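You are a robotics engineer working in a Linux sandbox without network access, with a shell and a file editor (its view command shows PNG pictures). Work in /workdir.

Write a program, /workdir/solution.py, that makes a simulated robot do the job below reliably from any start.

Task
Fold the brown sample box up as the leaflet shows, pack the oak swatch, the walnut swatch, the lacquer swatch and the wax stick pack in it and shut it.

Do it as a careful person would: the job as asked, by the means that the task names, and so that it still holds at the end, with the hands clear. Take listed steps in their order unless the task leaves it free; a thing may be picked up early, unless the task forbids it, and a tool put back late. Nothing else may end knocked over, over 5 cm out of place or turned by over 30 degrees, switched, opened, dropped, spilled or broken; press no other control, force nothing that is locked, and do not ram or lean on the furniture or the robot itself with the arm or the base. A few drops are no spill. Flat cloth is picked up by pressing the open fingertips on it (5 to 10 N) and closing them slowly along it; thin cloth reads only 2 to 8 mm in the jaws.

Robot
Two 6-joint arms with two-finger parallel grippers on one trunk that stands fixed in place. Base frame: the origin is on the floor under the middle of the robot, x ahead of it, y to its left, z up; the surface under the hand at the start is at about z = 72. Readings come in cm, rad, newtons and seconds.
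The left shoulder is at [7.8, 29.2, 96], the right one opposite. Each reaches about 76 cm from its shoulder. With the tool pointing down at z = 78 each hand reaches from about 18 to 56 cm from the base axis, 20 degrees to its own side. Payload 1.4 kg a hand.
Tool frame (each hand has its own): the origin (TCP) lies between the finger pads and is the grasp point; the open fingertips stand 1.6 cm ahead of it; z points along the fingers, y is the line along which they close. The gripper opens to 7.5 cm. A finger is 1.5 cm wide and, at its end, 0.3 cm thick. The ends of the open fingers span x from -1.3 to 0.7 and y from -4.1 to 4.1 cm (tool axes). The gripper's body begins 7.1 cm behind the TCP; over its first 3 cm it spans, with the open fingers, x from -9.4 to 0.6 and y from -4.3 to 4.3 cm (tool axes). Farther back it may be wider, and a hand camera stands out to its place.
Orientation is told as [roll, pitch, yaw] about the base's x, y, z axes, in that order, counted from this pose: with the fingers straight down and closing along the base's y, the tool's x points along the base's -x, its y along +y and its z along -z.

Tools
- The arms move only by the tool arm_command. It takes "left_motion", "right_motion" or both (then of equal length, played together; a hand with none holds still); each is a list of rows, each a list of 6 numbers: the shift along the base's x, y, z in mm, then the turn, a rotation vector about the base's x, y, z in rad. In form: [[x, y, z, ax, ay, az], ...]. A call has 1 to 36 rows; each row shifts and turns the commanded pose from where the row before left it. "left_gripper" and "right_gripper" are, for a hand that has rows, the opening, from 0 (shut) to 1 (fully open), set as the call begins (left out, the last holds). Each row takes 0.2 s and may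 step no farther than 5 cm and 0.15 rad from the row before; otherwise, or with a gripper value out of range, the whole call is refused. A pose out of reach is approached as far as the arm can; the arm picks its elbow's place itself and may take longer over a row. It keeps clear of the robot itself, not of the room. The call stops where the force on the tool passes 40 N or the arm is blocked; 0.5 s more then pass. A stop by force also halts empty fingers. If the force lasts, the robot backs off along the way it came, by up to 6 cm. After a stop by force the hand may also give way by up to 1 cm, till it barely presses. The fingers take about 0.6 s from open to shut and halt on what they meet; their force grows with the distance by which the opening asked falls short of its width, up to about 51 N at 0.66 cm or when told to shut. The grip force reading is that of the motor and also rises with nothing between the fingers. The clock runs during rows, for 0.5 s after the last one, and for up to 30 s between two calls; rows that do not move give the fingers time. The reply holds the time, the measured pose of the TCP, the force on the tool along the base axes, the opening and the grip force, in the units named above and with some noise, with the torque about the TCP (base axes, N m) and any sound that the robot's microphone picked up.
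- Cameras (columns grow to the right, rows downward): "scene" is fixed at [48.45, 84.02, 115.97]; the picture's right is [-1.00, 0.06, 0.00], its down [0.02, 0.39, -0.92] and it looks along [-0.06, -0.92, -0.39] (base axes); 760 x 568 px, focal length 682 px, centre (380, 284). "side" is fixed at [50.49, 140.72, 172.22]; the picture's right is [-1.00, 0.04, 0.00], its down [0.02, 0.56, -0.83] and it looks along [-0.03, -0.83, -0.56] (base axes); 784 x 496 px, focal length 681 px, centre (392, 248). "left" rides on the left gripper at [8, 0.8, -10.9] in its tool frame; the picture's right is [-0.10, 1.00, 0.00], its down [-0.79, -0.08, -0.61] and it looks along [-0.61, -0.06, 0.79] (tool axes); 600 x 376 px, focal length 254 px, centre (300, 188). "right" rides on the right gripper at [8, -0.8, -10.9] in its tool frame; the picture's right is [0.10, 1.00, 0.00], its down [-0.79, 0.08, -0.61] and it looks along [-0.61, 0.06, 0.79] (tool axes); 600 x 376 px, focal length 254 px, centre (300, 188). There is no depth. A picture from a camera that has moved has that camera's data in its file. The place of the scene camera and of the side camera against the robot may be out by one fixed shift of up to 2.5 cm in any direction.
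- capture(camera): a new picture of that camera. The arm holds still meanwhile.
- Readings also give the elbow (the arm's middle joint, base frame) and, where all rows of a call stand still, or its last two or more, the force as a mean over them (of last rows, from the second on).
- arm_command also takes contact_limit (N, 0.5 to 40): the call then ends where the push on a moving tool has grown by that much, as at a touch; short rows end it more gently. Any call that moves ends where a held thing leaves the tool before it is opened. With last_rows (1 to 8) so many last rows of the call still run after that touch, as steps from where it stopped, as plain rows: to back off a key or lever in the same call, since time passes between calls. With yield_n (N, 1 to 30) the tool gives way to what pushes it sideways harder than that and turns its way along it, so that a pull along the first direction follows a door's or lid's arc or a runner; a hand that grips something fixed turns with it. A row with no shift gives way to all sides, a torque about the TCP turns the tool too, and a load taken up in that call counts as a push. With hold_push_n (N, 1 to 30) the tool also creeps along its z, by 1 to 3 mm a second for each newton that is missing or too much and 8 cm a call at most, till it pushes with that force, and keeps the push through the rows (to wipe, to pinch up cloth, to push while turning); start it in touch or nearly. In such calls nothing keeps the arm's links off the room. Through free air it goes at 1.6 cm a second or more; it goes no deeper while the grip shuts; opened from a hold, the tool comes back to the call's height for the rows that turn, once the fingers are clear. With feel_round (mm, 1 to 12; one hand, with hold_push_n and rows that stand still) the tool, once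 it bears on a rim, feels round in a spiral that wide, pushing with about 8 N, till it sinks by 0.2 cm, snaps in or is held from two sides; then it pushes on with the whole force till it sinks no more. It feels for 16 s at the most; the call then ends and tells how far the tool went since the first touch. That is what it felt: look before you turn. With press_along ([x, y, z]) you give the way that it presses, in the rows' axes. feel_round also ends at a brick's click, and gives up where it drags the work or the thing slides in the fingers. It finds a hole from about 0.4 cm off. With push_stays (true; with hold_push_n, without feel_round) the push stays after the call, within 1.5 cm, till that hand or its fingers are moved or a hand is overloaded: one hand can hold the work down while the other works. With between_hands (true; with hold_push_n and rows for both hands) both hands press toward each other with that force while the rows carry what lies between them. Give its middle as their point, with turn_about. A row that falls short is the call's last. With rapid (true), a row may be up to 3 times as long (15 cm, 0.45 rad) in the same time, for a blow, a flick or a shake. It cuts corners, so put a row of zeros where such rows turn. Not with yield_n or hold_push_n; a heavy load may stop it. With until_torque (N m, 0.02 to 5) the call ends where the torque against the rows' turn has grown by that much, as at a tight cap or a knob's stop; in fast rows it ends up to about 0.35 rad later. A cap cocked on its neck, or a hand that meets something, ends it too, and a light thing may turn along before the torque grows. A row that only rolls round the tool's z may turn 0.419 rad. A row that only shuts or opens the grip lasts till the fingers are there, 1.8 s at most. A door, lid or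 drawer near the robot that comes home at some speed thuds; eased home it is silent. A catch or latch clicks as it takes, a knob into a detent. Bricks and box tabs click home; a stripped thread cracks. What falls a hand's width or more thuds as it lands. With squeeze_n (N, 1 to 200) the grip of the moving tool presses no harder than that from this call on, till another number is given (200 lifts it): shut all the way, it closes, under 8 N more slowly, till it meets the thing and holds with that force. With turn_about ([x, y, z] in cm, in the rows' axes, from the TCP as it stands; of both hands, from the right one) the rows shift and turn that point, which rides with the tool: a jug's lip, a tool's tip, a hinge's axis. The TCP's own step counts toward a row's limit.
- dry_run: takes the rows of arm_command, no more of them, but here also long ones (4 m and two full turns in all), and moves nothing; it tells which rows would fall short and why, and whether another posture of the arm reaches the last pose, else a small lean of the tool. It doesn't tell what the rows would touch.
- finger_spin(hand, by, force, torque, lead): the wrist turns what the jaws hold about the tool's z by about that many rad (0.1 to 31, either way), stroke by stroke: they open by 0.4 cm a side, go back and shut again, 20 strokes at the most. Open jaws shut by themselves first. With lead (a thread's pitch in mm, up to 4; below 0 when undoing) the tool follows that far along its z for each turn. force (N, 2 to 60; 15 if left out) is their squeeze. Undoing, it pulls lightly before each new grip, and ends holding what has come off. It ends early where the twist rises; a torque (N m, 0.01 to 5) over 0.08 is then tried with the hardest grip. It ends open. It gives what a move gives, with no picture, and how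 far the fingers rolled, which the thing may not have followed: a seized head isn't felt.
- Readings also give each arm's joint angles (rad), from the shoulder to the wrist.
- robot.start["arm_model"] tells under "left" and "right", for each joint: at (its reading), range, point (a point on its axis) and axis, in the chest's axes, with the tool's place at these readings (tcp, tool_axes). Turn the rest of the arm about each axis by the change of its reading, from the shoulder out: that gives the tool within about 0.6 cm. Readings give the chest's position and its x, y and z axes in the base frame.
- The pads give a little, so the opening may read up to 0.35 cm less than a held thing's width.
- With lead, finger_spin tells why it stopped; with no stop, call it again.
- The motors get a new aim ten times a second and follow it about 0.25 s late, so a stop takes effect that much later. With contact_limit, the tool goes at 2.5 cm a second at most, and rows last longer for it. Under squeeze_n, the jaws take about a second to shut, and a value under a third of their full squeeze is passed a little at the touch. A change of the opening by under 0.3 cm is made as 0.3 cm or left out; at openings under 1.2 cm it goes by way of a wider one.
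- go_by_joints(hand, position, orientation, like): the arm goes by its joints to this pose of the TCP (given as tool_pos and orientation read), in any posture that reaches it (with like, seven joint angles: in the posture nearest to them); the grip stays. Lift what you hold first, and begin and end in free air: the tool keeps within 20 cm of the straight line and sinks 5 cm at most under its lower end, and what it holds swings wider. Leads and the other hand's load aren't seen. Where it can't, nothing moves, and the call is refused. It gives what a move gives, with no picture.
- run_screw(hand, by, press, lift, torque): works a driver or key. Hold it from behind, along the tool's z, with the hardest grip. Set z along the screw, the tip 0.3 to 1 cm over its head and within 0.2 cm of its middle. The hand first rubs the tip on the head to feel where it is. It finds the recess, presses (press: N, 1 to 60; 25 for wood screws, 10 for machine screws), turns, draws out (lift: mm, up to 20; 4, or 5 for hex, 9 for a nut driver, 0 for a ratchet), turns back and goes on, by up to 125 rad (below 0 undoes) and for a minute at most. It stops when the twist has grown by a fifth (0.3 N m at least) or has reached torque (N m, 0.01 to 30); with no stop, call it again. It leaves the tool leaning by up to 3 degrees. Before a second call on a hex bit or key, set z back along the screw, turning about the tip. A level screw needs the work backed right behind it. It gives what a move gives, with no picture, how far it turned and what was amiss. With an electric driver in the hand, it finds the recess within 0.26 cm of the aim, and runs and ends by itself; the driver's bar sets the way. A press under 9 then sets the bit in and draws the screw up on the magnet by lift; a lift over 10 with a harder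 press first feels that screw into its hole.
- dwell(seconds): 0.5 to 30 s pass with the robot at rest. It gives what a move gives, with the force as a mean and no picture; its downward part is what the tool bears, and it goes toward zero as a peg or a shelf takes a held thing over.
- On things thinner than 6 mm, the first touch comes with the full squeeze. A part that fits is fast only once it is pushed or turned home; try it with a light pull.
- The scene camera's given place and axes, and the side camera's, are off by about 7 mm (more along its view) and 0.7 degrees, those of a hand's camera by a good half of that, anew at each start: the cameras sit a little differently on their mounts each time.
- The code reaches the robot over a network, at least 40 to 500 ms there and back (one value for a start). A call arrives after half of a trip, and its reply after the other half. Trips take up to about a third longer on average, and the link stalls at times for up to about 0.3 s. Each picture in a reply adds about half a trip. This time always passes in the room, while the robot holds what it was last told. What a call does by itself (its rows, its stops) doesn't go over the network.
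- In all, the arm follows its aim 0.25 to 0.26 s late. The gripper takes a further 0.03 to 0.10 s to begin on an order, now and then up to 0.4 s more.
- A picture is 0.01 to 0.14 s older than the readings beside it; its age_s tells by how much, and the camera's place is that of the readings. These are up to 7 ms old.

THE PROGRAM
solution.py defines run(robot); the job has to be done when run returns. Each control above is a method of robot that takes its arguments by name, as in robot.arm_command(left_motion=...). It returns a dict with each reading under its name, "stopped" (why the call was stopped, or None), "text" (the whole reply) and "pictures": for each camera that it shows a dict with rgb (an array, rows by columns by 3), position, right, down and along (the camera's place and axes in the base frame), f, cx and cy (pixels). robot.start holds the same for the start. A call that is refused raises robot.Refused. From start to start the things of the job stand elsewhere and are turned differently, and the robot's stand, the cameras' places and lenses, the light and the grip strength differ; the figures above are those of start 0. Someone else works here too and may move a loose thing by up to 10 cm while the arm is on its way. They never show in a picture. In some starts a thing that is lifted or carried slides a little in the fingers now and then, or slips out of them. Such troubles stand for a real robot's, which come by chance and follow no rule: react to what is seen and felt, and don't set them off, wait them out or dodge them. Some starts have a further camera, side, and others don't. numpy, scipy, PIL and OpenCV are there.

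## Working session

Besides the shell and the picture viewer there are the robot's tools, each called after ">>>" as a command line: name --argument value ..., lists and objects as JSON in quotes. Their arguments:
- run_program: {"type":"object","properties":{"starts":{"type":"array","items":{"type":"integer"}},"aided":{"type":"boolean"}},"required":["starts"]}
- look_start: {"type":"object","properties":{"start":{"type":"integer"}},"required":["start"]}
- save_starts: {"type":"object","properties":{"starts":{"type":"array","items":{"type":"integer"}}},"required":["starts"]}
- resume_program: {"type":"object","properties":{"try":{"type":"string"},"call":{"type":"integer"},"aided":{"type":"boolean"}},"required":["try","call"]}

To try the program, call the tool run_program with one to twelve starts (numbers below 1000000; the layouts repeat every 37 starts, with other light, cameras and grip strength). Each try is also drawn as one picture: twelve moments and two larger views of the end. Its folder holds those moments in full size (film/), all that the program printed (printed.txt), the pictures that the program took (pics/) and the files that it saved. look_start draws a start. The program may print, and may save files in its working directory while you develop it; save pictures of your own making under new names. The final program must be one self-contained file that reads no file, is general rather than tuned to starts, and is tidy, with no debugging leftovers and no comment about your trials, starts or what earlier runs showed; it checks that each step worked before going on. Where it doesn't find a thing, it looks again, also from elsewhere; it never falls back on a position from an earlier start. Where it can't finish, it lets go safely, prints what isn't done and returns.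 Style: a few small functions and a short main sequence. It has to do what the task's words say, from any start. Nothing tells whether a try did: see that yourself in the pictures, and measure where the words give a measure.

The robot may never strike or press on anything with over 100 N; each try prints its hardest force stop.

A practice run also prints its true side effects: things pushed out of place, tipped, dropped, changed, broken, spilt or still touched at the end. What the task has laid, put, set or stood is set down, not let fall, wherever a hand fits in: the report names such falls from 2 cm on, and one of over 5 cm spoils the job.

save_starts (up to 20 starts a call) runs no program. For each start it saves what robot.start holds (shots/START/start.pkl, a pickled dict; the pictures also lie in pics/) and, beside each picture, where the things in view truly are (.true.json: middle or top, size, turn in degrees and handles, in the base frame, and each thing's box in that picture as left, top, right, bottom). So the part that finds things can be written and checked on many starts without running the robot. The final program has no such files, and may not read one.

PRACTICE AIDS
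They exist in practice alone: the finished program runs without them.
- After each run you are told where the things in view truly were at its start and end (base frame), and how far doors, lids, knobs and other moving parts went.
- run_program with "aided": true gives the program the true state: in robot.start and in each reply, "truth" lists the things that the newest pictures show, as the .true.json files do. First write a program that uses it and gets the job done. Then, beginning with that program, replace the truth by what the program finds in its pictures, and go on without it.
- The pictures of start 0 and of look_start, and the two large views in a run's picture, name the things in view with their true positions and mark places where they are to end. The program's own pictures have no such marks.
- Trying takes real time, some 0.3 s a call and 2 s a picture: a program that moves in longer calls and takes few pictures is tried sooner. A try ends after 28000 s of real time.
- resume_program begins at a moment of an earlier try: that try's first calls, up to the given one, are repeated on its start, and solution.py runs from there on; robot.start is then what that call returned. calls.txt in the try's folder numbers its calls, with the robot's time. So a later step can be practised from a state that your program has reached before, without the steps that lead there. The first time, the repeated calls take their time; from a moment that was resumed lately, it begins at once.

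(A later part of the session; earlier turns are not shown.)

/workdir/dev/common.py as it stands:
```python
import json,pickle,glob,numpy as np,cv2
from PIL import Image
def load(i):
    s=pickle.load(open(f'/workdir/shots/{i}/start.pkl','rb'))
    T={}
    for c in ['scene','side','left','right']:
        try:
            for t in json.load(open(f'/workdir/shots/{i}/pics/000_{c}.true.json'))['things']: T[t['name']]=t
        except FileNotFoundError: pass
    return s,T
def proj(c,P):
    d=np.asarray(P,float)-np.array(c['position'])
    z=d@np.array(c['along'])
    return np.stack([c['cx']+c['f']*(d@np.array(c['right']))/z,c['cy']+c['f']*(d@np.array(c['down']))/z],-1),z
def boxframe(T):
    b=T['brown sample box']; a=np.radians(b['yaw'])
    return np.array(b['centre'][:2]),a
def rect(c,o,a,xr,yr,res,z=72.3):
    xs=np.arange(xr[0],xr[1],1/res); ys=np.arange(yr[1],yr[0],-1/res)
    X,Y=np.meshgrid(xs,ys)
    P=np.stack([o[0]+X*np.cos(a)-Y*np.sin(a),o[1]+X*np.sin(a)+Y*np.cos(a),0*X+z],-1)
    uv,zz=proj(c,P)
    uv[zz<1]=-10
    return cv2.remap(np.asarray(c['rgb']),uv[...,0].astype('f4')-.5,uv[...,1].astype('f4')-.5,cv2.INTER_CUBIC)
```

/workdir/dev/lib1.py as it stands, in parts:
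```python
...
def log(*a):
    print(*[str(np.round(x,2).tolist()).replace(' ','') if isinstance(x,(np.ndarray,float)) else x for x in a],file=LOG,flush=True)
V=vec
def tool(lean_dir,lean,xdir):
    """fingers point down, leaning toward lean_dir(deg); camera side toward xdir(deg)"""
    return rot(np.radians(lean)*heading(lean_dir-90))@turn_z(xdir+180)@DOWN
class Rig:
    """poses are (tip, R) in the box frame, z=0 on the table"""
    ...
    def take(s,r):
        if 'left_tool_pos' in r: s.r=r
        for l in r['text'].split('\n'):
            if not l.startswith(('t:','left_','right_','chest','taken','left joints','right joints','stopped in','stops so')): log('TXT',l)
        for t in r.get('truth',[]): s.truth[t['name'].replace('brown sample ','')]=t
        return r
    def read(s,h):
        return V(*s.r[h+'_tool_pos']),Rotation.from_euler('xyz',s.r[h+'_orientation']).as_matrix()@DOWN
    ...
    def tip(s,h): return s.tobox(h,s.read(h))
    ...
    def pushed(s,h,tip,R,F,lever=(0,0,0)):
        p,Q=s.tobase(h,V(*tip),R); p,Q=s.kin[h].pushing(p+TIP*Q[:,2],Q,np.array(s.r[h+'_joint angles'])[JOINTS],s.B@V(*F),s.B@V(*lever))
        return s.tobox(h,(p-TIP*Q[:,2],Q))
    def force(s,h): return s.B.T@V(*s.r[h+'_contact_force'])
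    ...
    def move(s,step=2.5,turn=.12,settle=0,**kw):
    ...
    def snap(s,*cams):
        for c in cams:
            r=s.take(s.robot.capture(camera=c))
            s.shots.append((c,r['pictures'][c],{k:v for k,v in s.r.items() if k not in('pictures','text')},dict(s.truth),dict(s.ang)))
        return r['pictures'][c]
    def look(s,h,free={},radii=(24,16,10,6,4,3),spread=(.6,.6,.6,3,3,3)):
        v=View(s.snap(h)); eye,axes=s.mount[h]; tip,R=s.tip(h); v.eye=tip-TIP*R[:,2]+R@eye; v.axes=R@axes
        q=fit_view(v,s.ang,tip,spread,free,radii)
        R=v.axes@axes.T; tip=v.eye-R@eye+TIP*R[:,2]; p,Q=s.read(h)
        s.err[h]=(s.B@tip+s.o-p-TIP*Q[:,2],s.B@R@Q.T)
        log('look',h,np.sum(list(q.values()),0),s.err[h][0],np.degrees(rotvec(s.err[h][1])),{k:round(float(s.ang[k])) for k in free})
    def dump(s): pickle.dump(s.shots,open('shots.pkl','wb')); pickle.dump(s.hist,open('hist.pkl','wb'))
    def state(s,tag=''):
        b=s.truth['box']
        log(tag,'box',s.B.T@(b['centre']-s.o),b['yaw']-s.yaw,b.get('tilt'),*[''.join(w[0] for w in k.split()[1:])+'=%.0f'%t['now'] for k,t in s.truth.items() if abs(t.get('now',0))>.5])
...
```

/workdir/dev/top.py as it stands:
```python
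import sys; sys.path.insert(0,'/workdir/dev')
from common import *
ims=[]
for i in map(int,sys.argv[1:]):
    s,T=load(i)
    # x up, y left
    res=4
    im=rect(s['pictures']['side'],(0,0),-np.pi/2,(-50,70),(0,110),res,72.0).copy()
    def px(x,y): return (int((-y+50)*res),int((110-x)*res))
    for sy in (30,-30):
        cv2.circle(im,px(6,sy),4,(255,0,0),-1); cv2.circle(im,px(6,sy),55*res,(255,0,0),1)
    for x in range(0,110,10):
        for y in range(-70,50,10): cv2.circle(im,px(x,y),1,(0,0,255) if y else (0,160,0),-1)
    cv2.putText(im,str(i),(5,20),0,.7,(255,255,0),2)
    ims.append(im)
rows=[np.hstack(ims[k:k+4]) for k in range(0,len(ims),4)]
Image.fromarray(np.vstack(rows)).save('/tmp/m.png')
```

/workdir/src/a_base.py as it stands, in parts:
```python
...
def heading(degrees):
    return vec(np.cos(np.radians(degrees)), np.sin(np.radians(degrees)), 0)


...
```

```bash
cd /workdir
python3 - <<'EOF'
import sys; sys.path.insert(0,'dev')
from common import *
for i in range(37):
    s,T=load(i); b=T['brown sample box']
    a=np.radians(b['yaw']); R=np.array([[np.cos(a),-np.sin(a)],[np.sin(a),np.cos(a)]])
    its=[np.round(T[n]['centre'][:2]).astype(int).tolist() for n in ('oak swatch','walnut swatch','lacquer swatch','wax stick pack') if n in T]
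    print(i,np.round(b['centre'][:2]).astype(int),round(b['yaw']),list(s['pictures']),its)
print(T.keys())
EOF
```

```text
0 [ 30 -16] -151 ['scene', 'right', 'left', 'side'] [[46, 10], [52, 24], [56, 7], [34, 9]]
1 [ 34 -20] -125 ['scene', 'right', 'left', 'side'] [[60, 5], [34, 3], [48, -4], [51, 3]]
2 [ 42 -24] -161 ['scene', 'right', 'left', 'side'] [[59, -11], [52, 3], [54, 15], [69, 4]]
3 [ 41 -13] -169 ['scene', 'right', 'left', 'side'] [[52, 12], [68, 2], [61, -7], [74, 14]]
4 [ 47 -16] -135 ['scene', 'right', 'left', 'side'] [[67, 17], [76, 14], [65, 2], [57, 17]]
5 [ 50 -29] -138 ['scene', 'right', 'left', 'side'] [[50, 0], [59, 9], [59, -3], [45, 7]]
6 [ 42 -16] -112 ['scene', 'right', 'left', 'side'] [[34, 11], [50, 23], [48, 5], [59, -2]]
7 [ 42 -21] -70 ['scene', 'right', 'left', 'side'] [[33, 4], [52, 11], [55, 20], [45, 4]]
8 [ 34 -25] -122 ['scene', 'right', 'left', 'side'] [[51, 6], [70, 6], [46, -9], [57, -14]]
9 [ 44 -24] -134 ['scene', 'right', 'left', 'side'] [[56, 9], [50, 15], [53, -2], [64, -4]]
10 [ 39 -22] -141 ['scene', 'right', 'left', 'side'] [[48, 4], [64, 20], [56, 10], [66, 11]]
11 [ 36 -16] -129 ['scene', 'right', 'left', 'side'] [[56, 15], [38, 10], [49, 8], [60, 22]]
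12 [38  0] -144 ['scene', 'right', 'left', 'side'] [[78, 22], [65, 11], [56, 17], [66, 25]]
13 [ 42 -23] -103 ['scene', 'right', 'left', 'side'] [[40, 21], [37, 10], [47, 8], [58, -1]]
14 [ 31 -10] -123 ['scene', 'right', 'left', 'side'] [[47, 14], [71, 6], [62, 13], [60, 2]]
15 [ 46 -17] -168 ['scene', 'right', 'left', 'side'] [[65, 24], [54, 19], [55, 6], [74, 14]]
16 [37 -4] -167 ['scene', 'right', 'left', 'side'] [[54, 11], [66, 14], [61, 22], [59, 2]]
17 [ 38 -12] -134 ['scene', 'right', 'left', 'side'] [[55, 21], [44, 16], [75, 20], [66, 8]]
18 [38 -3] -148 ['scene', 'right', 'left', 'side'] [[53, 15], [68, 11], [60, 1], [63, 22]]
19 [ 29 -23] -129 ['scene', 'right', 'left', 'side'] [[58, 15], [55, -15], [68, 7], [56, -3]]
20 [ 39 -19] -139 ['scene', 'right', 'left', 'side'] [[55, -1], [57, 13], [45, 6], [37, 10]]
21 [ 30 -10] -147 ['scene', 'right', 'left', 'side'] [[44, 16], [56, -6], [59, 15], [51, 11]]
22 [ 38 -12] -155 ['scene', 'right', 'left', 'side'] [[47, 20], [58, 22], [54, 9], [65, 3]]
23 [ 36 -27] -140 ['scene', 'right', 'left', 'side'] [[52, -17], [45, -8], [36, -2], [66, -6]]
24 [ 44 -16] -94 ['scene', 'right', 'left', 'side'] [[44, 10], [40, 19], [56, 10], [33, 5]]
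25 [ 38 -24] -118 ['scene', 'right', 'left', 'side'] [[52, 6], [34, 14], [52, 19], [33, 1]]
26 [30 -8] -135 ['scene', 'right', 'left', 'side'] [[48, 9], [58, 14], [62, -5], [69, 5]]
27 [ 36 -17] -157 ['scene', 'right', 'left', 'side'] [[43, 4], [56, 0], [50, 25], [56, 16]]
28 [28 -7] -150 ['scene', 'right', 'left', 'side'] [[62, 23], [50, -9], [58, 16], [47, 14]]
29 [ 42 -20] -107 ['scene', 'right', 'left', 'side'] [[46, -1], [35, 15], [31, 2], [45, 18]]
30 [ 41 -22] -77 ['scene', 'right', 'left', 'side'] [[57, 26], [36, -3], [49, 12], [44, 4]]
31 [35  1] -151 ['scene', 'right', 'left', 'side'] [[68, 18], [54, 26], [56, 11], [62, 5]]
32 [ 45 -26] -107 ['scene', 'right', 'left', 'side'] [[45, -1], [63, -9], [56, 12], [53, 22]]
33 [ 47 -24] -119 ['scene', 'right', 'left', 'side'] [[49, 1], [34, 16], [56, 18], [48, 14]]
34 [ 45 -13] -132 ['scene', 'right', 'left', 'side'] [[59, 12], [73, 20], [65, -4], [71, 6]]
35 [ 46 -18] -139 ['scene', 'right', 'left', 'side'] [[72, 27], [70, 11], [52, 1], [57, 22]]
36 [ 43 -22] -143 ['scene', 'right', 'left', 'side'] [[44, 18], [52, 11], [48, 0], [59, 14]]
dict_keys(['brown sample box', 'oak swatch', 'brown sample box inside', 'walnut swatch', 'lacquer swatch', 'wax stick pack', 'brown sample box right front ear', 'brown sample box wall top', 'brown sample box inner wall', 'brown sample box front wall', 'brown sample box right side', 'brown sample box left front ear', 'brown sample box left side', 'brown sample box right back ear', 'brown sample box back wall', 'brown sample box left back ear'])
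```

```bash
cd /workdir; python3 dev/top.py 0 1 2 3 5 6 7 8 12 13 14 15
```

```text
(no output)
```

View /tmp/m.png

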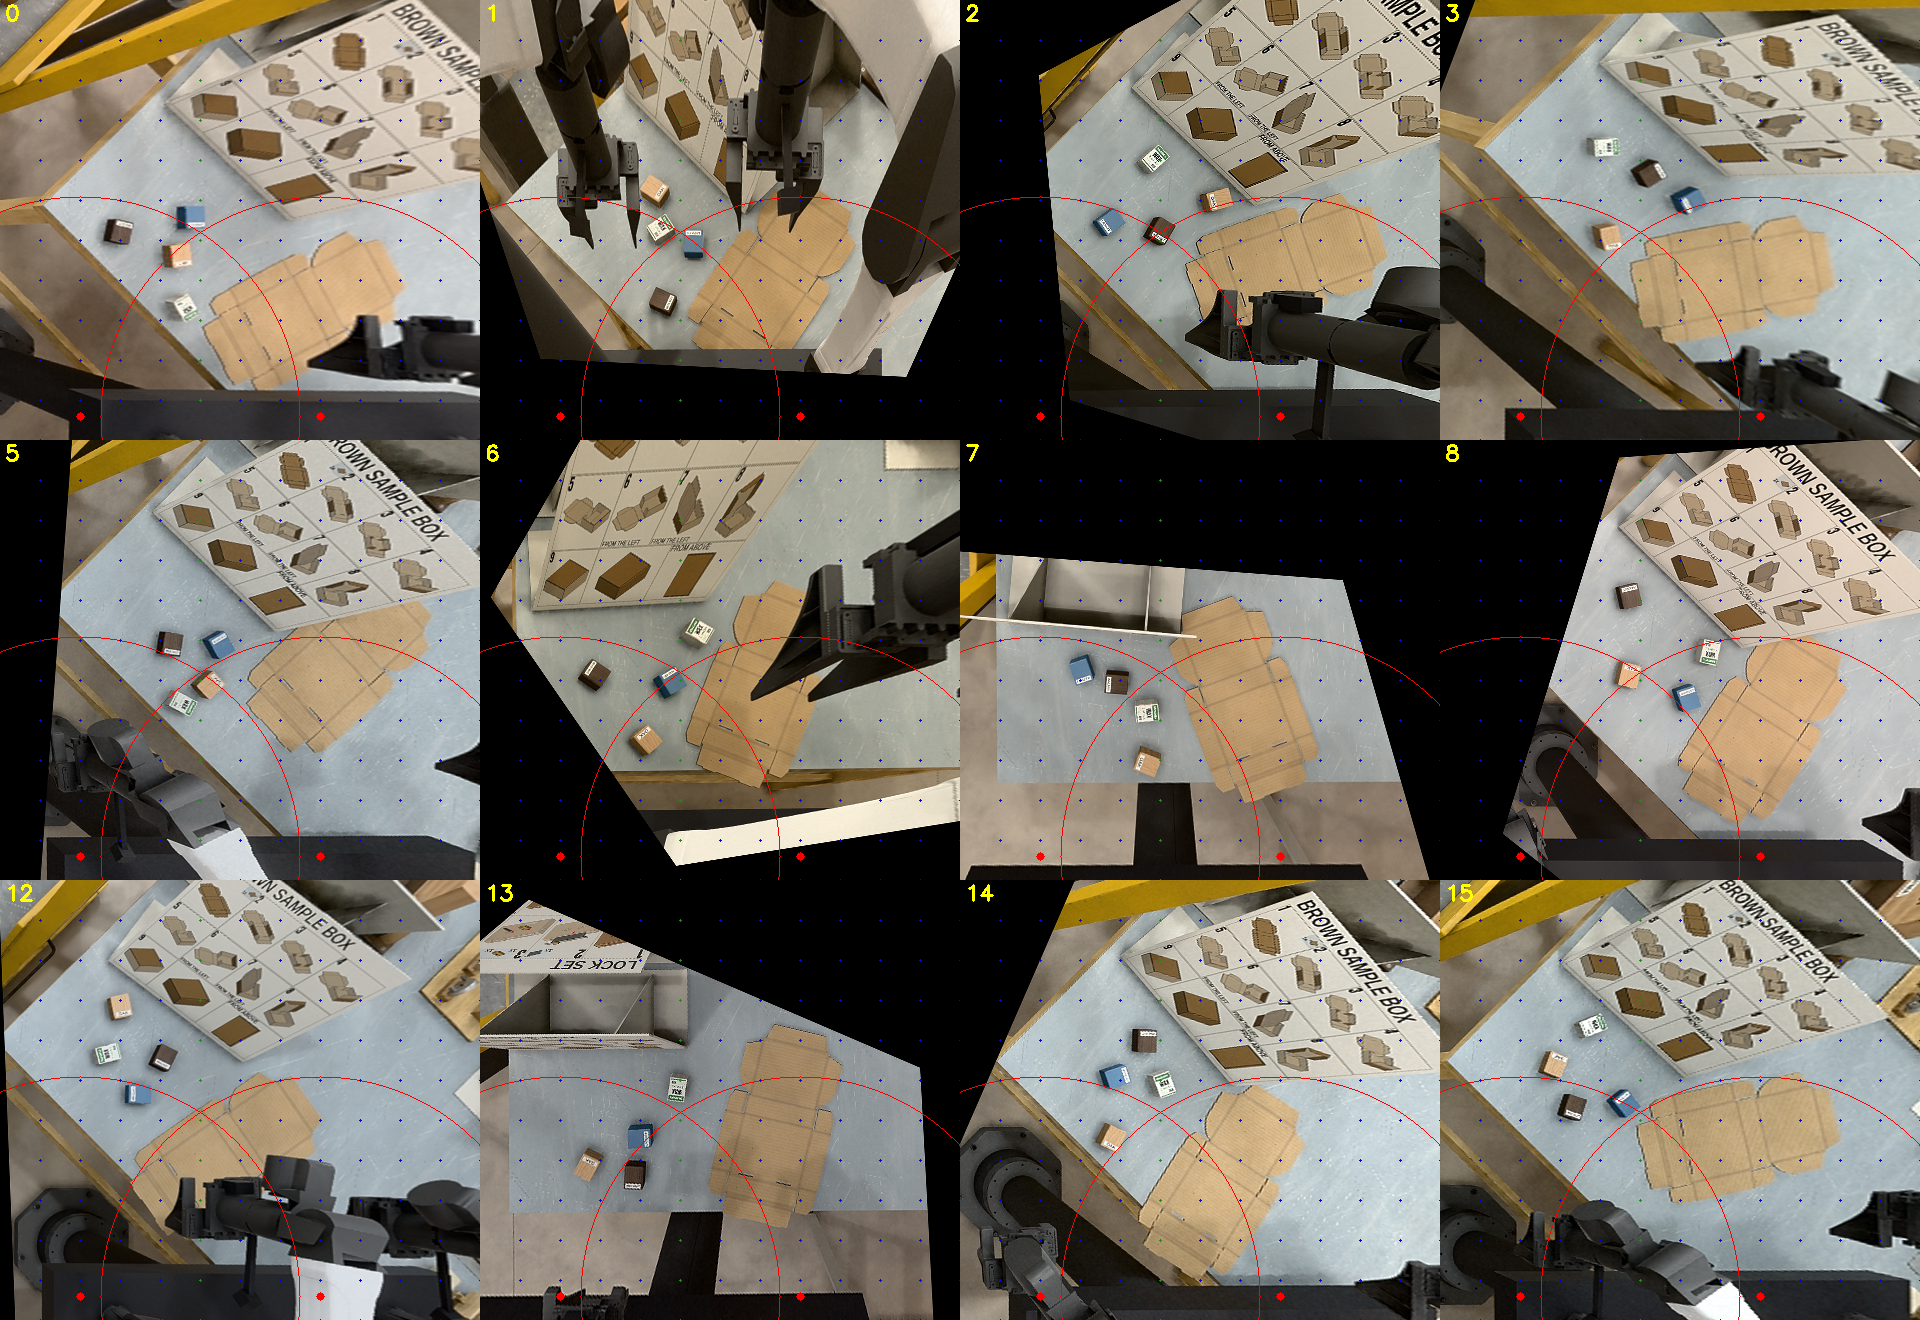

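```bash
cd /workdir; cat > dev/e9.py <<'EOF'
class Compass:
    def __init__(s,g,h,hinge,out,name,xdir):
        s.g,s.h,s.H,s.out,s.name,s.xdir=g,h,V(*hinge,0),out,name,xdir; s.o=heading(out)
    def pose(s,lam,w,P,z=.3):
        R=tool(s.out+180,-lam,s.xdir); u=R[:,1]*np.sign(R[:,1]@s.o); off=(w/2+.15)*u
        return s.g.pushed(s.h,V(s.p[0],s.p[1],z)+off,R,(0,0,-P),-off)
    @property
    def w(s): return s.g.r[s.h+'_gripper_width']
    def tips(s):
        t,R=s.g.tip(s.h); u=R[:,1]*np.sign(R[:,1]@s.o)
        return t-(s.w/2+.15)*u,t+s.w/2*u
    def show(s,tag):
        g=s.g; a,b=s.tips(); th=g.truth['box '+s.name]['now']; bx=g.truth['box']; u=b-a
        log(tag,'in',V((a-s.H)@s.o,a[2]),'out',V((b-s.H)@s.o,b[2]),'lam',round(float(np.degrees(np.arctan2(u[2],u@s.o)))),'w',s.w,g.r[s.h+'_grasp_force'],g.force(s.h).round(0),'TH',th,(g.B.T@(bx['centre']-g.o))[:2])
        return th
    def go(s,poses,grip=None,**kw):
        if grip is not None: kw[s.h+'_gripper']=grip/7.5
        s.g.move(**{s.h:poses},**kw)
def run(robot):
    g=Rig(robot)
    RL=tool(87,20,-93)
    g.move(left=[((-8,-25,20),RL)],right=[((10,0,10),tool(0,0,-90))],left_gripper=0)
    c=Compass(g,'right',(8.65,0),0,'right side',-90); P=30
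    c.p=c.H-2.5*c.o
    c.go([c.pose(-3,7.5,0,8),c.pose(-3,7.5,0,2)],7.5); g.look('right')
    c.go([c.pose(-3,7.5,0,.6),c.pose(-3,7.5,P)],step=.4,settle=2); c.show('down')
    c.go([c.pose(-3,7,P)],0,squeeze_n=17,settle=8); c.show('shut'); c.p=c.tips()[0]
    for lam in (3,8,14,20,26,32):
        c.go([c.pose(lam,c.w,P)],turn=.03,settle=1); c.show(lam)
    c.go([c.pose(32,7.5,P)],7.5,settle=2); c.show('open')
    c.go([c.pose(lam,7.5,P) for lam in (24,16,8,0)],turn=.06,settle=1); c.show('back')
    c.go([c.pose(0,6.8,P)],0,squeeze_n=17,settle=8); c.show('shut'); 
    for lam in (5,10,15,20,25,30,35):
        c.go([c.pose(lam,c.w,P)],turn=.03,settle=1); c.show(lam)
    g.snap('right','scene')
    c.go([c.pose(35,7.5,P)],7.5,settle=2); c.show('open')
    c.go([c.pose(lam,7.5,P) for lam in (24,16,8)],turn=.06,settle=1); c.show('back')
    for w in (6.5,5.5,4.5,3.5):
        c.go([c.pose(8,w,P)],w,squeeze_n=25,settle=4); c.show('w%.1f'%w)
    c.go([c.pose(8,6,P)],6,settle=3); c.show('open')
    for w in (3,2,1.2):
        c.go([c.pose(8,w,P)],w,squeeze_n=25,settle=6); c.show('w%.1f'%w)
        c.go([c.pose(8,w+3,P)],w+3,settle=4); c.show('open')
    g.snap('right','scene')
    t,R=g.tip('right'); c.go([(t+V(0,0,8),R)]); g.state()
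    g.take(robot.dwell(seconds=20)); g.state('20s'); g.snap('scene'); g.state()
    g.dump()
EOF
dev/mk dev/e9.py
```

```text
(no output)
```

>>> run_program --starts '[34]' --aided true

```text
start 34: the program ran to its end; ended at 91 s after 41 calls; force stops 0; side effects: none; picture: runs/015_start34/film.png
truly, at the start (base frame, cm): brown sample box middle [45.2, -12.7, 72.1], turned -132.0 degrees; oak swatch middle [58.6, 12.5, 72.9], turned 31.0 degrees; brown sample box inside top [45.3, -12.8, 72.3], turned -132.0 degrees; walnut swatch middle [72.6, 20.4, 72.9], turned 53.0 degrees; lacquer swatch middle [65.1, -4.2, 72.9], turned 175.0 degrees; wax stick pack middle [71.1, 5.6, 72.9], turned -149.0 degrees; brown sample box right front ear middle [30.2, -13.9, 72.1], turned to -0.0 degrees (shut 90.0, open 0.0); brown sample box right side middle [37.8, -20.8, 72.1], turned to 0.0 degrees (shut 90.0, open 0.0); brown sample box front wall middle [37.8, -5.9, 72.1], turned to -0.0 degrees (shut 90.0, open 0.0); brown sample box wall top middle [35.8, -4.1, 72.1], turned to -0.0 degrees (shut 90.0, open 0.0); brown sample box inner wall middle [33.9, -2.4, 72.1], turned to 0.0 degrees (shut 90.0, open 0.0); brown sample box right back ear middle [45.2, -27.5, 72.1], turned to 0.0 degrees (shut 90.0, open 0.0); brown sample box back wall middle [52.6, -19.5, 72.1], turned to -0.0 degrees (shut 90.0, open 0.0); brown sample box left front ear middle [45.1, 2.3, 72.1], turned to -0.0 degrees (shut 90.0, open 0.0); brown sample box left side middle [52.6, -4.6, 72.1], turned to 0.0 degrees (shut 90.0, open 0.0); brown sample box left back ear middle [60.0, -11.3, 72.1], turned to 0.0 degrees (shut 90.0, open 0.0)
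truly, at the end (base frame, cm): brown sample box middle [45.0, -13.0, 72.2], turned -132.0 degrees; oak swatch middle [58.6, 12.5, 72.9], turned 31.0 degrees; brown sample box inside top [45.1, -13.1, 72.3], turned -132.0 degrees; walnut swatch middle [72.6, 20.4, 72.9], turned 53.0 degrees; lacquer swatch middle [65.1, -4.2, 72.9], turned 175.0 degrees; wax stick pack middle [71.1, 5.6, 72.9], turned -149.0 degrees; brown sample box right side middle [37.7, -21.1, 72.9], turned to 17.3 degrees (shut 90.0, open 0.0); brown sample box right front ear middle [30.1, -14.3, 72.8], turned to 0.0 degrees (shut 90.0, open 0.0); brown sample box right back ear middle [45.1, -27.8, 72.8], turned to 0.0 degrees (shut 90.0, open 0.0); brown sample box front wall middle [37.6, -6.3, 72.2], turned to 0.0 degrees (shut 90.0, open 0.0); brown sample box back wall middle [52.4, -19.8, 72.2], turned to 0.0 degrees (shut 90.0, open 0.0); brown sample box wall top middle [35.6, -4.5, 72.2], turned to -0.0 degrees (shut 90.0, open 0.0); brown sample box inner wall middle [33.6, -2.7, 72.2], turned to -0.0 degrees (shut 90.0, open 0.0); brown sample box right lid wing middle [53.0, -33.7, 72.2], turned to 0.0 degrees (shut 90.0, open 0.0); brown sample box left side middle [52.4, -4.9, 72.2], turned to 0.0 degrees (shut 90.0, open 0.0); brown sample box lid middle [59.5, -26.1, 72.2], turned to -0.0 degrees (shut 90.0, open 0.0)
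truly, parts that move: brown sample box right front ear turns from 90 (shut) to 0 (open) degrees: -0 at the start, -0 to -0 on the way, 0 at the end; brown sample box right side turns from 90 (shut) to 0 (open) degrees: 0 at the start, 0 to 48.1 on the way, 17.3 at the end; brown sample box front wall turns from 90 (shut) to 0 (open) degrees: -0 at the start, -0 to 0.1 on the way, 0 at the end; brown sample box wall top turns from 90 (shut) to 0 (open) degrees: -0 at the start, -0 to -0 on the way, -0 at the end; brown sample box inner wall turns from 90 (shut) to 0 (open) degrees: 0 at the start, 0 to 0 on the way, -0 at the end; brown sample box right back ear turns from 90 (shut) to 0 (open) degrees: 0 at the start, 0 to 0 on the way, 0 at the end; brown sample box back wall turns from 90 (shut) to 0 (open) degrees: -0 at the start, -0 to -0 on the way, 0 at the end; brown sample box left front ear turns from 90 (shut) to 0 (open) degrees: -0 at the start, -0 to -0 on the way, 0 at the end
```

```bash
cd /workdir; cat $(dev/last)/log.txt
```

```text
look right [162,177] [0.36,-0.01,0.22] [1.27,-0.88,-3.82] {}
down in [-1.39,-0.22] out [6.26,-0.28] lam 0 w 7.5 0.1 [1.0,-0.0,28.0] TH 0.0 [0.0,0.0]
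shut in [-1.38,-0.16] out [5.3,-0.28] lam -1 w 6.53 16.1 [1.0,0.0,28.0] TH 0.2 [0.07,0.07]
3 in [-1.58,0.08] out [5.06,0.3] lam 2 w 6.5 14.9 [2.0,2.0,27.0] TH 4.8 [0.07,0.07]
8 in [-1.66,0.22] out [4.9,0.99] lam 7 w 6.45 15.8 [3.0,1.0,29.0] TH 11.9 [0.07,0.07]
14 in [-1.8,0.35] out [4.6,1.75] lam 12 w 6.4 16.0 [3.0,1.0,30.0] TH 20.1 [0.07,0.07]
20 in [-1.93,0.46] out [4.18,2.48] lam 18 w 6.28 14.8 [2.0,2.0,30.0] TH 28.9 [0.07,0.07]
26 in [-1.82,0.6] out [3.75,3.14] lam 24 w 5.97 10.5 [2.0,1.0,31.0] TH 36.7 [0.07,0.07]
32 in [-0.26,0.76] out [3.57,3.21] lam 33 w 4.4 8.3 [-0.0,3.0,30.0] TH 36.1 [0.07,0.07]
open in [-0.18,0.73] out [5.97,5.0] lam 35 w 7.33 0.0 [0.0,1.0,32.0] TH 14.2 [0.0,0.0]
back in [0.74,-0.06] out [8.32,0.65] lam 5 w 7.47 0.1 [0.0,-0.0,31.0] TH 9.2 [0.0,0.0]
shut in [0.77,0.04] out [5.3,0.2] lam 2 w 4.38 13.4 [-1.0,-2.0,27.0] TH 11.3 [0.14,-0.01]
5 in [0.34,0.3] out [4.83,0.93] lam 8 w 4.38 13.5 [3.0,1.0,30.0] TH 17.7 [0.14,-0.01]
10 in [0.28,0.4] out [4.69,1.4] lam 13 w 4.38 13.3 [3.0,-1.0,30.0] TH 22.7 [0.14,-0.01]
15 in [0.11,0.52] out [4.43,1.9] lam 18 w 4.38 13.1 [2.0,1.0,31.0] TH 27.9 [0.14,-0.01]
20 in [0.05,0.59] out [4.23,2.33] lam 23 w 4.38 12.8 [2.0,1.0,30.0] TH 32.7 [0.14,-0.01]
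25 in [-0.05,0.65] out [3.96,2.69] lam 27 w 4.35 15.7 [4.0,-0.0,31.0] TH 37.5 [0.14,-0.01]
30 in [-0.15,0.71] out [3.66,3.11] lam 32 w 4.35 15.8 [2.0,0.0,30.0] TH 42.9 [0.14,-0.01]
35 in [-0.26,0.76] out [3.31,3.47] lam 37 w 4.33 14.1 [3.0,1.0,31.0] TH 48.0 [0.14,-0.01]
open in [-0.2,0.78] out [5.72,5.35] lam 38 w 7.33 0.0 [-0.0,1.0,30.0] TH 21.4 [0.14,-0.01]
back in [0.54,0.32] out [7.96,1.96] lam 12 w 7.45 0.1 [-1.0,-0.0,31.0] TH 19.7 [0.14,-0.01]
w6.5 in [0.4,0.24] out [6.82,1.55] lam 11 w 6.4 0.1 [2.0,-1.0,31.0] TH 19.0 [0.22,0.06]
w5.5 in [0.37,0.3] out [5.86,1.39] lam 11 w 5.45 0.1 [3.0,-0.0,30.0] TH 18.8 [0.22,0.06]
w4.5 in [0.35,0.36] out [4.87,1.22] lam 11 w 4.45 0.1 [3.0,1.0,30.0] TH 18.7 [0.22,0.06]
w3.5 in [0.3,0.38] out [4.75,1.32] lam 12 w 4.4 20.7 [3.0,-0.0,32.0] TH 21.9 [0.22,0.06]
open in [0.57,0.35] out [6.53,1.67] lam 12 w 5.95 0.0 [-0.0,0.0,32.0] TH 19.4 [0.22,0.06]
w3.0 in [0.35,0.42] out [4.79,1.42] lam 13 w 4.4 20.9 [2.0,0.0,32.0] TH 19.7 [0.36,0.05]
open in [0.7,0.32] out [6.65,1.68] lam 13 w 5.95 0.0 [-0.0,0.0,31.0] TH 18.2 [0.36,0.05]
w2.0 in [0.38,0.44] out [4.79,1.54] lam 14 w 4.4 21.4 [4.0,1.0,32.0] TH 18.2 [0.36,0.05]
open in [0.72,0.35] out [5.68,1.5] lam 13 w 4.95 0.0 [-0.0,1.0,31.0] TH 17.2 [0.36,0.05]
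w1.2 in [0.38,0.43] out [4.78,1.58] lam 15 w 4.4 20.4 [6.0,1.0,34.0] TH 19.0 [0.36,0.05]
open in [0.67,0.36] out [5.1,1.38] lam 13 w 4.4 10.7 [0.0,1.0,31.0] TH 16.8 [0.36,0.05]
 box [0.36,0.05,0.2] 0.0 0 rs=17
20s box [0.36,0.05,0.2] 0.0 0 rs=17
 box [0.36,0.05,0.2] 0.0 0 rs=17
```

```bash
cd /workdir
python3 - <<'EOF'
s=open('dev/e9.py').read()
open('dev/lib2.py','w').write(s[:s.index('def run')])
EOF
cat > dev/e10.py <<'EOF'
def run(robot):
    g=Rig(robot); h='right'
    RL=tool(87,20,-93)
    g.move(left=[((-8,-25,20),RL)],right=[((10,0,10),tool(0,0,-90))],left_gripper=0)
    c=Compass(g,'right',(8.65,0),0,'right side',-90); P=27
    c.p=c.H-2.5*c.o
    c.go([c.pose(-3,7.5,0,8),c.pose(-3,7.5,0,2)],7.5); g.look('right')
    c.go([c.pose(-3,7.5,0,.6),c.pose(-3,7.5,P)],step=.4,settle=2); c.show('down')
    c.go([c.pose(-3,7,P)],0,squeeze_n=17,settle=8); c.show('shut'); c.p=c.tips()[0]
    for lam in (3,8,14,20,26,32,36):
        c.go([c.pose(lam,c.w,P)],turn=.03,settle=1); c.show(lam)
    c.go([c.pose(36,7.5,3)],7.5,settle=2); c.show('open')
    def face(th,rho,e=0):
        a=np.radians(th); return V(8.65+rho*np.cos(a)+e*np.sin(a),0,.15+rho*np.sin(a)-e*np.cos(a)),tool(0,90-th,-90)
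    c.go([(V(11,0,5),tool(180,10,-90)),face(50,8,.3)],3); g.ang['sideR']=20; g.look('right',{'sideR':15}); c.show('over')
    c.go([face(50,5.5,1.1),face(50,2.4,1.1)],step=1,settle=1); c.show('around')
    c.go([face(50,2.4,1.1),face(50,2.2,0)],0,squeeze_n=200,settle=5); c.show('grip'); g.snap('right','scene')
    for th in (60,75,90,105,120,130):
        c.go([face(th-10,2,0),face(th,2,0)],turn=.07,settle=2); c.show('fold %d'%th)
        c.go([face(th-18,2,0),face(th-36,2,0)],2.5,settle=3); c.show('  let go')
        if th==90:
            g.take(robot.dwell(seconds=20)); g.state('20s')
        c.go([face(th-25,1.5,0)],0,settle=4); c.show('  grip')
    c.go([face(120,2,0),face(130,2,0)],turn=.07,settle=2); c.show('fold'); g.snap('right','scene')
    g.take(robot.dwell(seconds=30)); c.show('held')
    c.go([face(112,2,0),face(90,2,0)],3,settle=3); c.show('  let go')
    c.go([face(90,9,0)]); g.state()
    g.take(robot.dwell(seconds=30)); g.state('30s'); g.snap('scene'); g.state()
    g.dump()
EOF
dev/mk dev/lib2.py dev/e10.py
```

```text
(no output)
```

>>> run_program --starts '[34]' --aided true

```text
start 34: the program ran to its end; ended at 170 s after 46 calls; force stops 0; side effects: none; picture: runs/016_start34/film.png
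truly, at the start (base frame, cm): brown sample box middle [45.2, -12.7, 72.1], turned -132.0 degrees; oak swatch middle [58.6, 12.5, 72.9], turned 31.0 degrees; brown sample box inside top [45.3, -12.8, 72.3], turned -132.0 degrees; walnut swatch middle [72.6, 20.4, 72.9], turned 53.0 degrees; lacquer swatch middle [65.1, -4.2, 72.9], turned 175.0 degrees; wax stick pack middle [71.1, 5.6, 72.9], turned -149.0 degrees; brown sample box right front ear middle [30.2, -13.9, 72.1], turned to -0.0 degrees (shut 90.0, open 0.0); brown sample box right side middle [37.8, -20.8, 72.1], turned to 0.0 degrees (shut 90.0, open 0.0); brown sample box front wall middle [37.8, -5.9, 72.1], turned to -0.0 degrees (shut 90.0, open 0.0); brown sample box wall top middle [35.8, -4.1, 72.1], turned to -0.0 degrees (shut 90.0, open 0.0); brown sample box inner wall middle [33.9, -2.4, 72.1], turned to 0.0 degrees (shut 90.0, open 0.0); brown sample box right back ear middle [45.2, -27.5, 72.1], turned to 0.0 degrees (shut 90.0, open 0.0); brown sample box back wall middle [52.6, -19.5, 72.1], turned to -0.0 degrees (shut 90.0, open 0.0); brown sample box left front ear middle [45.1, 2.3, 72.1], turned to -0.0 degrees (shut 90.0, open 0.0); brown sample box left side middle [52.6, -4.6, 72.1], turned to 0.0 degrees (shut 90.0, open 0.0); brown sample box left back ear middle [60.0, -11.3, 72.1], turned to 0.0 degrees (shut 90.0, open 0.0)
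truly, at the end (base frame, cm): brown sample box middle [45.3, -12.3, 72.2], turned -134.0 degrees; oak swatch middle [58.6, 12.5, 72.9], turned 31.0 degrees; brown sample box inside top [45.5, -12.4, 72.3], turned -134.0 degrees; walnut swatch middle [72.6, 20.4, 72.9], turned 53.0 degrees; lacquer swatch middle [65.1, -4.2, 72.9], turned 175.0 degrees; wax stick pack middle [71.1, 5.6, 72.9], turned -149.0 degrees; brown sample box right side middle [37.7, -20.2, 72.7], turned to 13.1 degrees (shut 90.0, open 0.0); brown sample box right back ear middle [44.8, -27.1, 72.7], turned to 0.0 degrees (shut 90.0, open 0.0); brown sample box right front ear middle [30.4, -13.0, 72.7], turned to 0.0 degrees (shut 90.0, open 0.0); brown sample box back wall middle [52.5, -19.3, 72.2], turned to -0.0 degrees (shut 90.0, open 0.0); brown sample box front wall middle [38.2, -5.3, 72.2], turned to 0.0 degrees (shut 90.0, open 0.0); brown sample box wall top middle [36.3, -3.4, 72.2], turned to -0.0 degrees (shut 90.0, open 0.0); brown sample box inner wall middle [34.4, -1.6, 72.2], turned to -0.0 degrees (shut 90.0, open 0.0); brown sample box right lid wing middle [52.5, -33.3, 72.2], turned to 0.7 degrees (shut 90.0, open 0.0); brown sample box left side middle [53.0, -4.4, 72.2], turned to 0.1 degrees (shut 90.0, open 0.0); brown sample box lid middle [59.3, -26.0, 72.2], turned to -0.0 degrees (shut 90.0, open 0.0)
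truly, parts that move: brown sample box right front ear turns from 90 (shut) to 0 (open) degrees: -0 at the start, -0 to -0 on the way, 0 at the end; brown sample box right side turns from 90 (shut) to 0 (open) degrees: 0 at the start, 0 to 41.2 on the way, 13.1 at the end; brown sample box front wall turns from 90 (shut) to 0 (open) degrees: -0 at the start, -0 to -0 on the way, 0 at the end; brown sample box wall top turns from 90 (shut) to 0 (open) degrees: -0 at the start, -0 to -0 on the way, -0 at the end; brown sample box inner wall turns from 90 (shut) to 0 (open) degrees: 0 at the start, 0 to 0 on the way, -0 at the end; brown sample box right back ear turns from 90 (shut) to 0 (open) degrees: 0 at the start, 0 to 0 on the way, 0 at the end; brown sample box back wall turns from 90 (shut) to 0 (open) degrees: -0 at the start, -0 to 1.8 on the way, -0 at the end; brown sample box left front ear turns from 90 (shut) to 0 (open) degrees: -0 at the start, -0 to -0 on the way, -0 at the end
```

```bash
cd /workdir; cat $(dev/last)/log.txt
```

```text
look right [162,177] [0.36,-0.01,0.22] [1.27,-0.88,-3.82] {}
down in [-1.61,0.1] out [6.04,-0.04] lam -1 w 7.5 0.1 [1.0,-0.0,26.0] TH 0.0 [0.0,0.0]
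shut in [-1.51,0.1] out [5.14,-0.06] lam -1 w 6.5 15.2 [2.0,-0.0,26.0] TH 0.1 [0.14,-0.01]
3 in [-1.68,0.23] out [4.96,0.45] lam 2 w 6.5 13.9 [1.0,2.0,25.0] TH 5.3 [0.14,-0.01]
8 in [-1.76,0.35] out [4.79,1.12] lam 7 w 6.45 15.0 [3.0,1.0,26.0] TH 12.2 [0.14,-0.01]
14 in [-1.8,0.45] out [4.58,1.84] lam 12 w 6.38 14.8 [2.0,1.0,27.0] TH 20.4 [0.14,-0.01]
20 in [-1.9,0.53] out [4.21,2.55] lam 18 w 6.28 16.5 [1.0,2.0,26.0] TH 29.0 [0.14,-0.01]
26 in [-1.27,0.67] out [3.84,3.08] lam 25 w 5.5 8.8 [0.0,2.0,27.0] TH 35.1 [0.14,-0.01]
32 in [-0.16,0.82] out [3.57,3.3] lam 34 w 4.33 16.6 [-1.0,3.0,26.0] TH 36.7 [0.14,-0.01]
36 in [-0.28,0.82] out [3.26,3.57] lam 38 w 4.33 15.8 [4.0,1.0,29.0] TH 41.2 [0.14,-0.01]
open in [-0.05,1.23] out [5.84,6.06] lam 39 w 7.47 0.1 [0.0,1.0,4.0] TH 16.7 [0.14,-0.01]
look right [27,30] [0.47,-0.18,0.33] [1.2,-1.32,-4.13] {'sideR': 20}
over in [4.19,5.48] out [6.54,7.42] lam 40 w 2.9 0.1 [1.0,-1.0,-0.0] TH 16.7 [-0.5,-0.04]
around in [2.11,1.74] out [4.37,3.78] lam 42 w 2.9 0.0 [2.0,0.0,2.0] TH 8.0 [-0.5,-0.04]
TXT right hand out of reach, approached as far as the arm can: row 2 (row 2: joint 4 at its end (1 is at the shoulder); short by 0.9 cm and 0.0 rad)
grip in [2.4,2.14] out [2.51,2.24] lam 41 w 0.0 42.2 [2.0,-1.0,-0.0] TH 13.1 [-0.36,-0.05]
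fold 60 in [2.25,1.71] out [2.37,1.79] lam 32 w 0.0 42.0 [0.0,-0.0,-0.0] TH 10.4 [-0.43,-0.12]
TXT right hand out of reach, approached as far as the arm can: row 3 (row 3: joint 4 at its end (1 is at the shoulder); short by 0.2 cm and 0.105 rad)
  let go in [1.46,1.55] out [3.46,3.29] lam 41 w 2.5 0.0 [1.0,-0.0,3.0] TH 8.0 [-0.98,0.19]
  grip in [2.12,1.65] out [2.25,1.73] lam 31 w 0.0 42.5 [-1.0,0.0,0.0] TH 10.5 [-0.29,-0.13]
fold 75 in [0.65,2.79] out [0.8,2.76] lam -10 w 0.0 42.3 [-1.0,0.0,-0.0] TH 13.1 [-0.36,-0.19]
  let go in [0.62,1.4] out [3.03,2.52] lam 25 w 2.5 0.2 [1.0,0.0,0.0] TH 13.1 [-0.36,-0.19]
  grip in [1.16,1.63] out [1.3,1.67] lam 15 w 0.0 42.8 [-2.0,0.0,-0.0] TH 13.1 [-0.36,-0.19]
fold 90 in [0.18,3.03] out [0.31,2.96] lam -25 w 0.0 42.6 [-1.0,1.0,1.0] TH 13.1 [-0.36,-0.19]
  let go in [0.08,2.29] out [2.69,2.76] lam 10 w 2.5 0.0 [1.0,-1.0,1.0] TH 13.1 [-0.36,-0.19]
20s box [-0.36,-0.19,0.2] -2.0 0 rs=13 rlw=1
  grip in [0.7,2.13] out [0.85,2.13] lam 0 w 0.0 42.8 [0.0,-0.0,-1.0] TH 13.1 [-0.36,-0.19]
fold 105 in [-0.55,3.55] out [-0.43,3.45] lam -40 w 0.0 41.3 [-0.0,-1.0,1.0] TH 13.1 [-0.36,-0.19]
  let go in [-0.52,3.04] out [2.12,2.81] lam -5 w 2.5 0.1 [1.0,-1.0,1.0] TH 13.1 [-0.36,-0.19]
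  grip in [0.33,2.48] out [0.47,2.44] lam -15 w 0.0 42.3 [0.0,1.0,0.0] TH 13.1 [-0.36,-0.19]
fold 120 in [-0.96,3.4] out [-0.87,3.28] lam -56 w 0.0 42.1 [-0.0,-0.0,0.0] TH 13.1 [-0.36,-0.19]
  let go in [-1.05,3.75] out [1.43,2.83] lam -20 w 2.5 0.0 [1.0,0.0,0.0] TH 13.1 [-0.36,-0.19]
  grip in [-0.28,2.98] out [-0.15,2.9] lam -31 w 0.0 42.4 [-1.0,0.0,1.0] TH 13.1 [-0.36,-0.19]
fold 130 in [-1.11,3.27] out [-1.04,3.14] lam -65 w 0.0 42.1 [0.0,1.0,1.0] TH 13.1 [-0.36,-0.19]
  let go in [-1.03,3.72] out [1.28,2.42] lam -29 w 2.5 0.1 [0.0,0.0,-1.0] TH 13.1 [-0.36,-0.19]
  grip in [-0.43,3.18] out [-0.32,3.08] lam -40 w 0.0 42.4 [-1.0,0.0,0.0] TH 13.1 [-0.36,-0.19]
fold in [-1.09,3.23] out [-1.02,3.09] lam -65 w 0.0 42.2 [0.0,-0.0,0.0] TH 13.1 [-0.36,-0.19]
held in [-1.05,3.21] out [-0.99,3.07] lam -65 w 0.0 41.8 [0.0,0.0,1.0] TH 13.1 [-0.36,-0.19]
  let go in [-1.21,3.68] out [1.63,2.32] lam -26 w 3.0 0.1 [0.0,0.0,0.0] TH 13.1 [-0.36,-0.19]
 box [-0.36,-0.19,0.2] -2.0 0 rs=13 rlw=1
30s box [-0.36,-0.19,0.2] -2.0 0 rs=13 rlw=1
 box [-0.36,-0.19,0.2] -2.0 0 rs=13 rlw=1
```

```bash
cd /workdir
sed -i 's/tool(0,90-th,-90)/tool(180,90-th,-90)/; s/for th in (60,75,90,105,120,130)/for th in (60,75,90,105,120)/; s/face(120,2,0),face(130,2,0)/face(110,2,0),face(124,2,0)/; s/face(112,2,0),face(90,2,0)/face(100,2,0),face(75,2,0)/; s/face(90,9,0)/face(75,9,0)/; s/face(th-36,2,0)\],2.5/face(max(th-45,45),2,0)],3/; s/face(th-25,1.5,0)/face(max(th-40,50),1.5,0)/' dev/e10.py; dev/mk dev/lib2.py dev/e10.py
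```

```text
(no output)
```

>>> run_program --starts '[34]' --aided true

```text
start 34: the program ran to its end; ended at 164 s after 43 calls; force stops 0; side effects: none; picture: runs/017_start34/film.png
truly, at the start (base frame, cm): brown sample box middle [45.2, -12.7, 72.1], turned -132.0 degrees; oak swatch middle [58.6, 12.5, 72.9], turned 31.0 degrees; brown sample box inside top [45.3, -12.8, 72.3], turned -132.0 degrees; walnut swatch middle [72.6, 20.4, 72.9], turned 53.0 degrees; lacquer swatch middle [65.1, -4.2, 72.9], turned 175.0 degrees; wax stick pack middle [71.1, 5.6, 72.9], turned -149.0 degrees; brown sample box right front ear middle [30.2, -13.9, 72.1], turned to -0.0 degrees (shut 90.0, open 0.0); brown sample box right side middle [37.8, -20.8, 72.1], turned to 0.0 degrees (shut 90.0, open 0.0); brown sample box front wall middle [37.8, -5.9, 72.1], turned to -0.0 degrees (shut 90.0, open 0.0); brown sample box wall top middle [35.8, -4.1, 72.1], turned to -0.0 degrees (shut 90.0, open 0.0); brown sample box inner wall middle [33.9, -2.4, 72.1], turned to 0.0 degrees (shut 90.0, open 0.0); brown sample box right back ear middle [45.2, -27.5, 72.1], turned to 0.0 degrees (shut 90.0, open 0.0); brown sample box back wall middle [52.6, -19.5, 72.1], turned to -0.0 degrees (shut 90.0, open 0.0); brown sample box left front ear middle [45.1, 2.3, 72.1], turned to -0.0 degrees (shut 90.0, open 0.0); brown sample box left side middle [52.6, -4.6, 72.1], turned to 0.0 degrees (shut 90.0, open 0.0); brown sample box left back ear middle [60.0, -11.3, 72.1], turned to 0.0 degrees (shut 90.0, open 0.0)
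truly, at the end (base frame, cm): brown sample box middle [51.9, -7.1, 72.1], turned -148.0 degrees; oak swatch middle [58.6, 12.5, 72.9], turned 31.0 degrees; brown sample box inside top [52.0, -7.3, 72.3], turned -148.0 degrees; walnut swatch middle [72.6, 20.4, 72.9], turned 53.0 degrees; lacquer swatch middle [67.8, -2.5, 72.9], turned -154.0 degrees; wax stick pack middle [71.1, 5.6, 72.9], turned -149.0 degrees; brown sample box right side middle [42.7, -12.9, 72.9], turned to 18.2 degrees (shut 90.0, open 0.0); brown sample box right back ear middle [48.0, -21.4, 72.9], turned to 0.0 degrees (shut 90.0, open 0.0); brown sample box right front ear middle [37.2, -4.3, 72.9], turned to -0.1 degrees (shut 90.0, open 0.0); brown sample box right lid wing middle [54.1, -29.2, 72.2], turned to 0.2 degrees (shut 90.0, open 0.0); brown sample box back wall middle [57.3, -15.6, 72.1], turned to -0.0 degrees (shut 90.0, open 0.0); brown sample box inner wall middle [43.7, 5.9, 72.2], turned to -0.0 degrees (shut 90.0, open 0.0); brown sample box front wall middle [46.5, 1.4, 72.2], turned to 0.0 degrees (shut 90.0, open 0.0); brown sample box wall top middle [45.1, 3.6, 72.2], turned to -0.0 degrees (shut 90.0, open 0.0); brown sample box lid middle [62.3, -23.6, 72.2], turned to 0.0 degrees (shut 90.0, open 0.0); brown sample box left side middle [61.2, -1.2, 72.2], turned to 0.3 degrees (shut 90.0, open 0.0)
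truly, parts that move: brown sample box right front ear turns from 90 (shut) to 0 (open) degrees: -0 at the start, -0.1 to -0 on the way, -0.1 at the end; brown sample box right side turns from 90 (shut) to 0 (open) degrees: 0 at the start, 0 to 51.8 on the way, 18.2 at the end; brown sample box front wall turns from 90 (shut) to 0 (open) degrees: -0 at the start, -0 to 0.1 on the way, 0 at the end; brown sample box wall top turns from 90 (shut) to 0 (open) degrees: -0 at the start, -0 to -0 on the way, -0 at the end; brown sample box inner wall turns from 90 (shut) to 0 (open) degrees: 0 at the start, 0 to 0 on the way, -0 at the end; brown sample box right back ear turns from 90 (shut) to 0 (open) degrees: 0 at the start, 0 to 0 on the way, 0 at the end; brown sample box back wall turns from 90 (shut) to 0 (open) degrees: -0 at the start, -0 to -0 on the way, -0 at the end; brown sample box left front ear turns from 90 (shut) to 0 (open) degrees: -0 at the start, -0 to -0 on the way, 0 at the end
```

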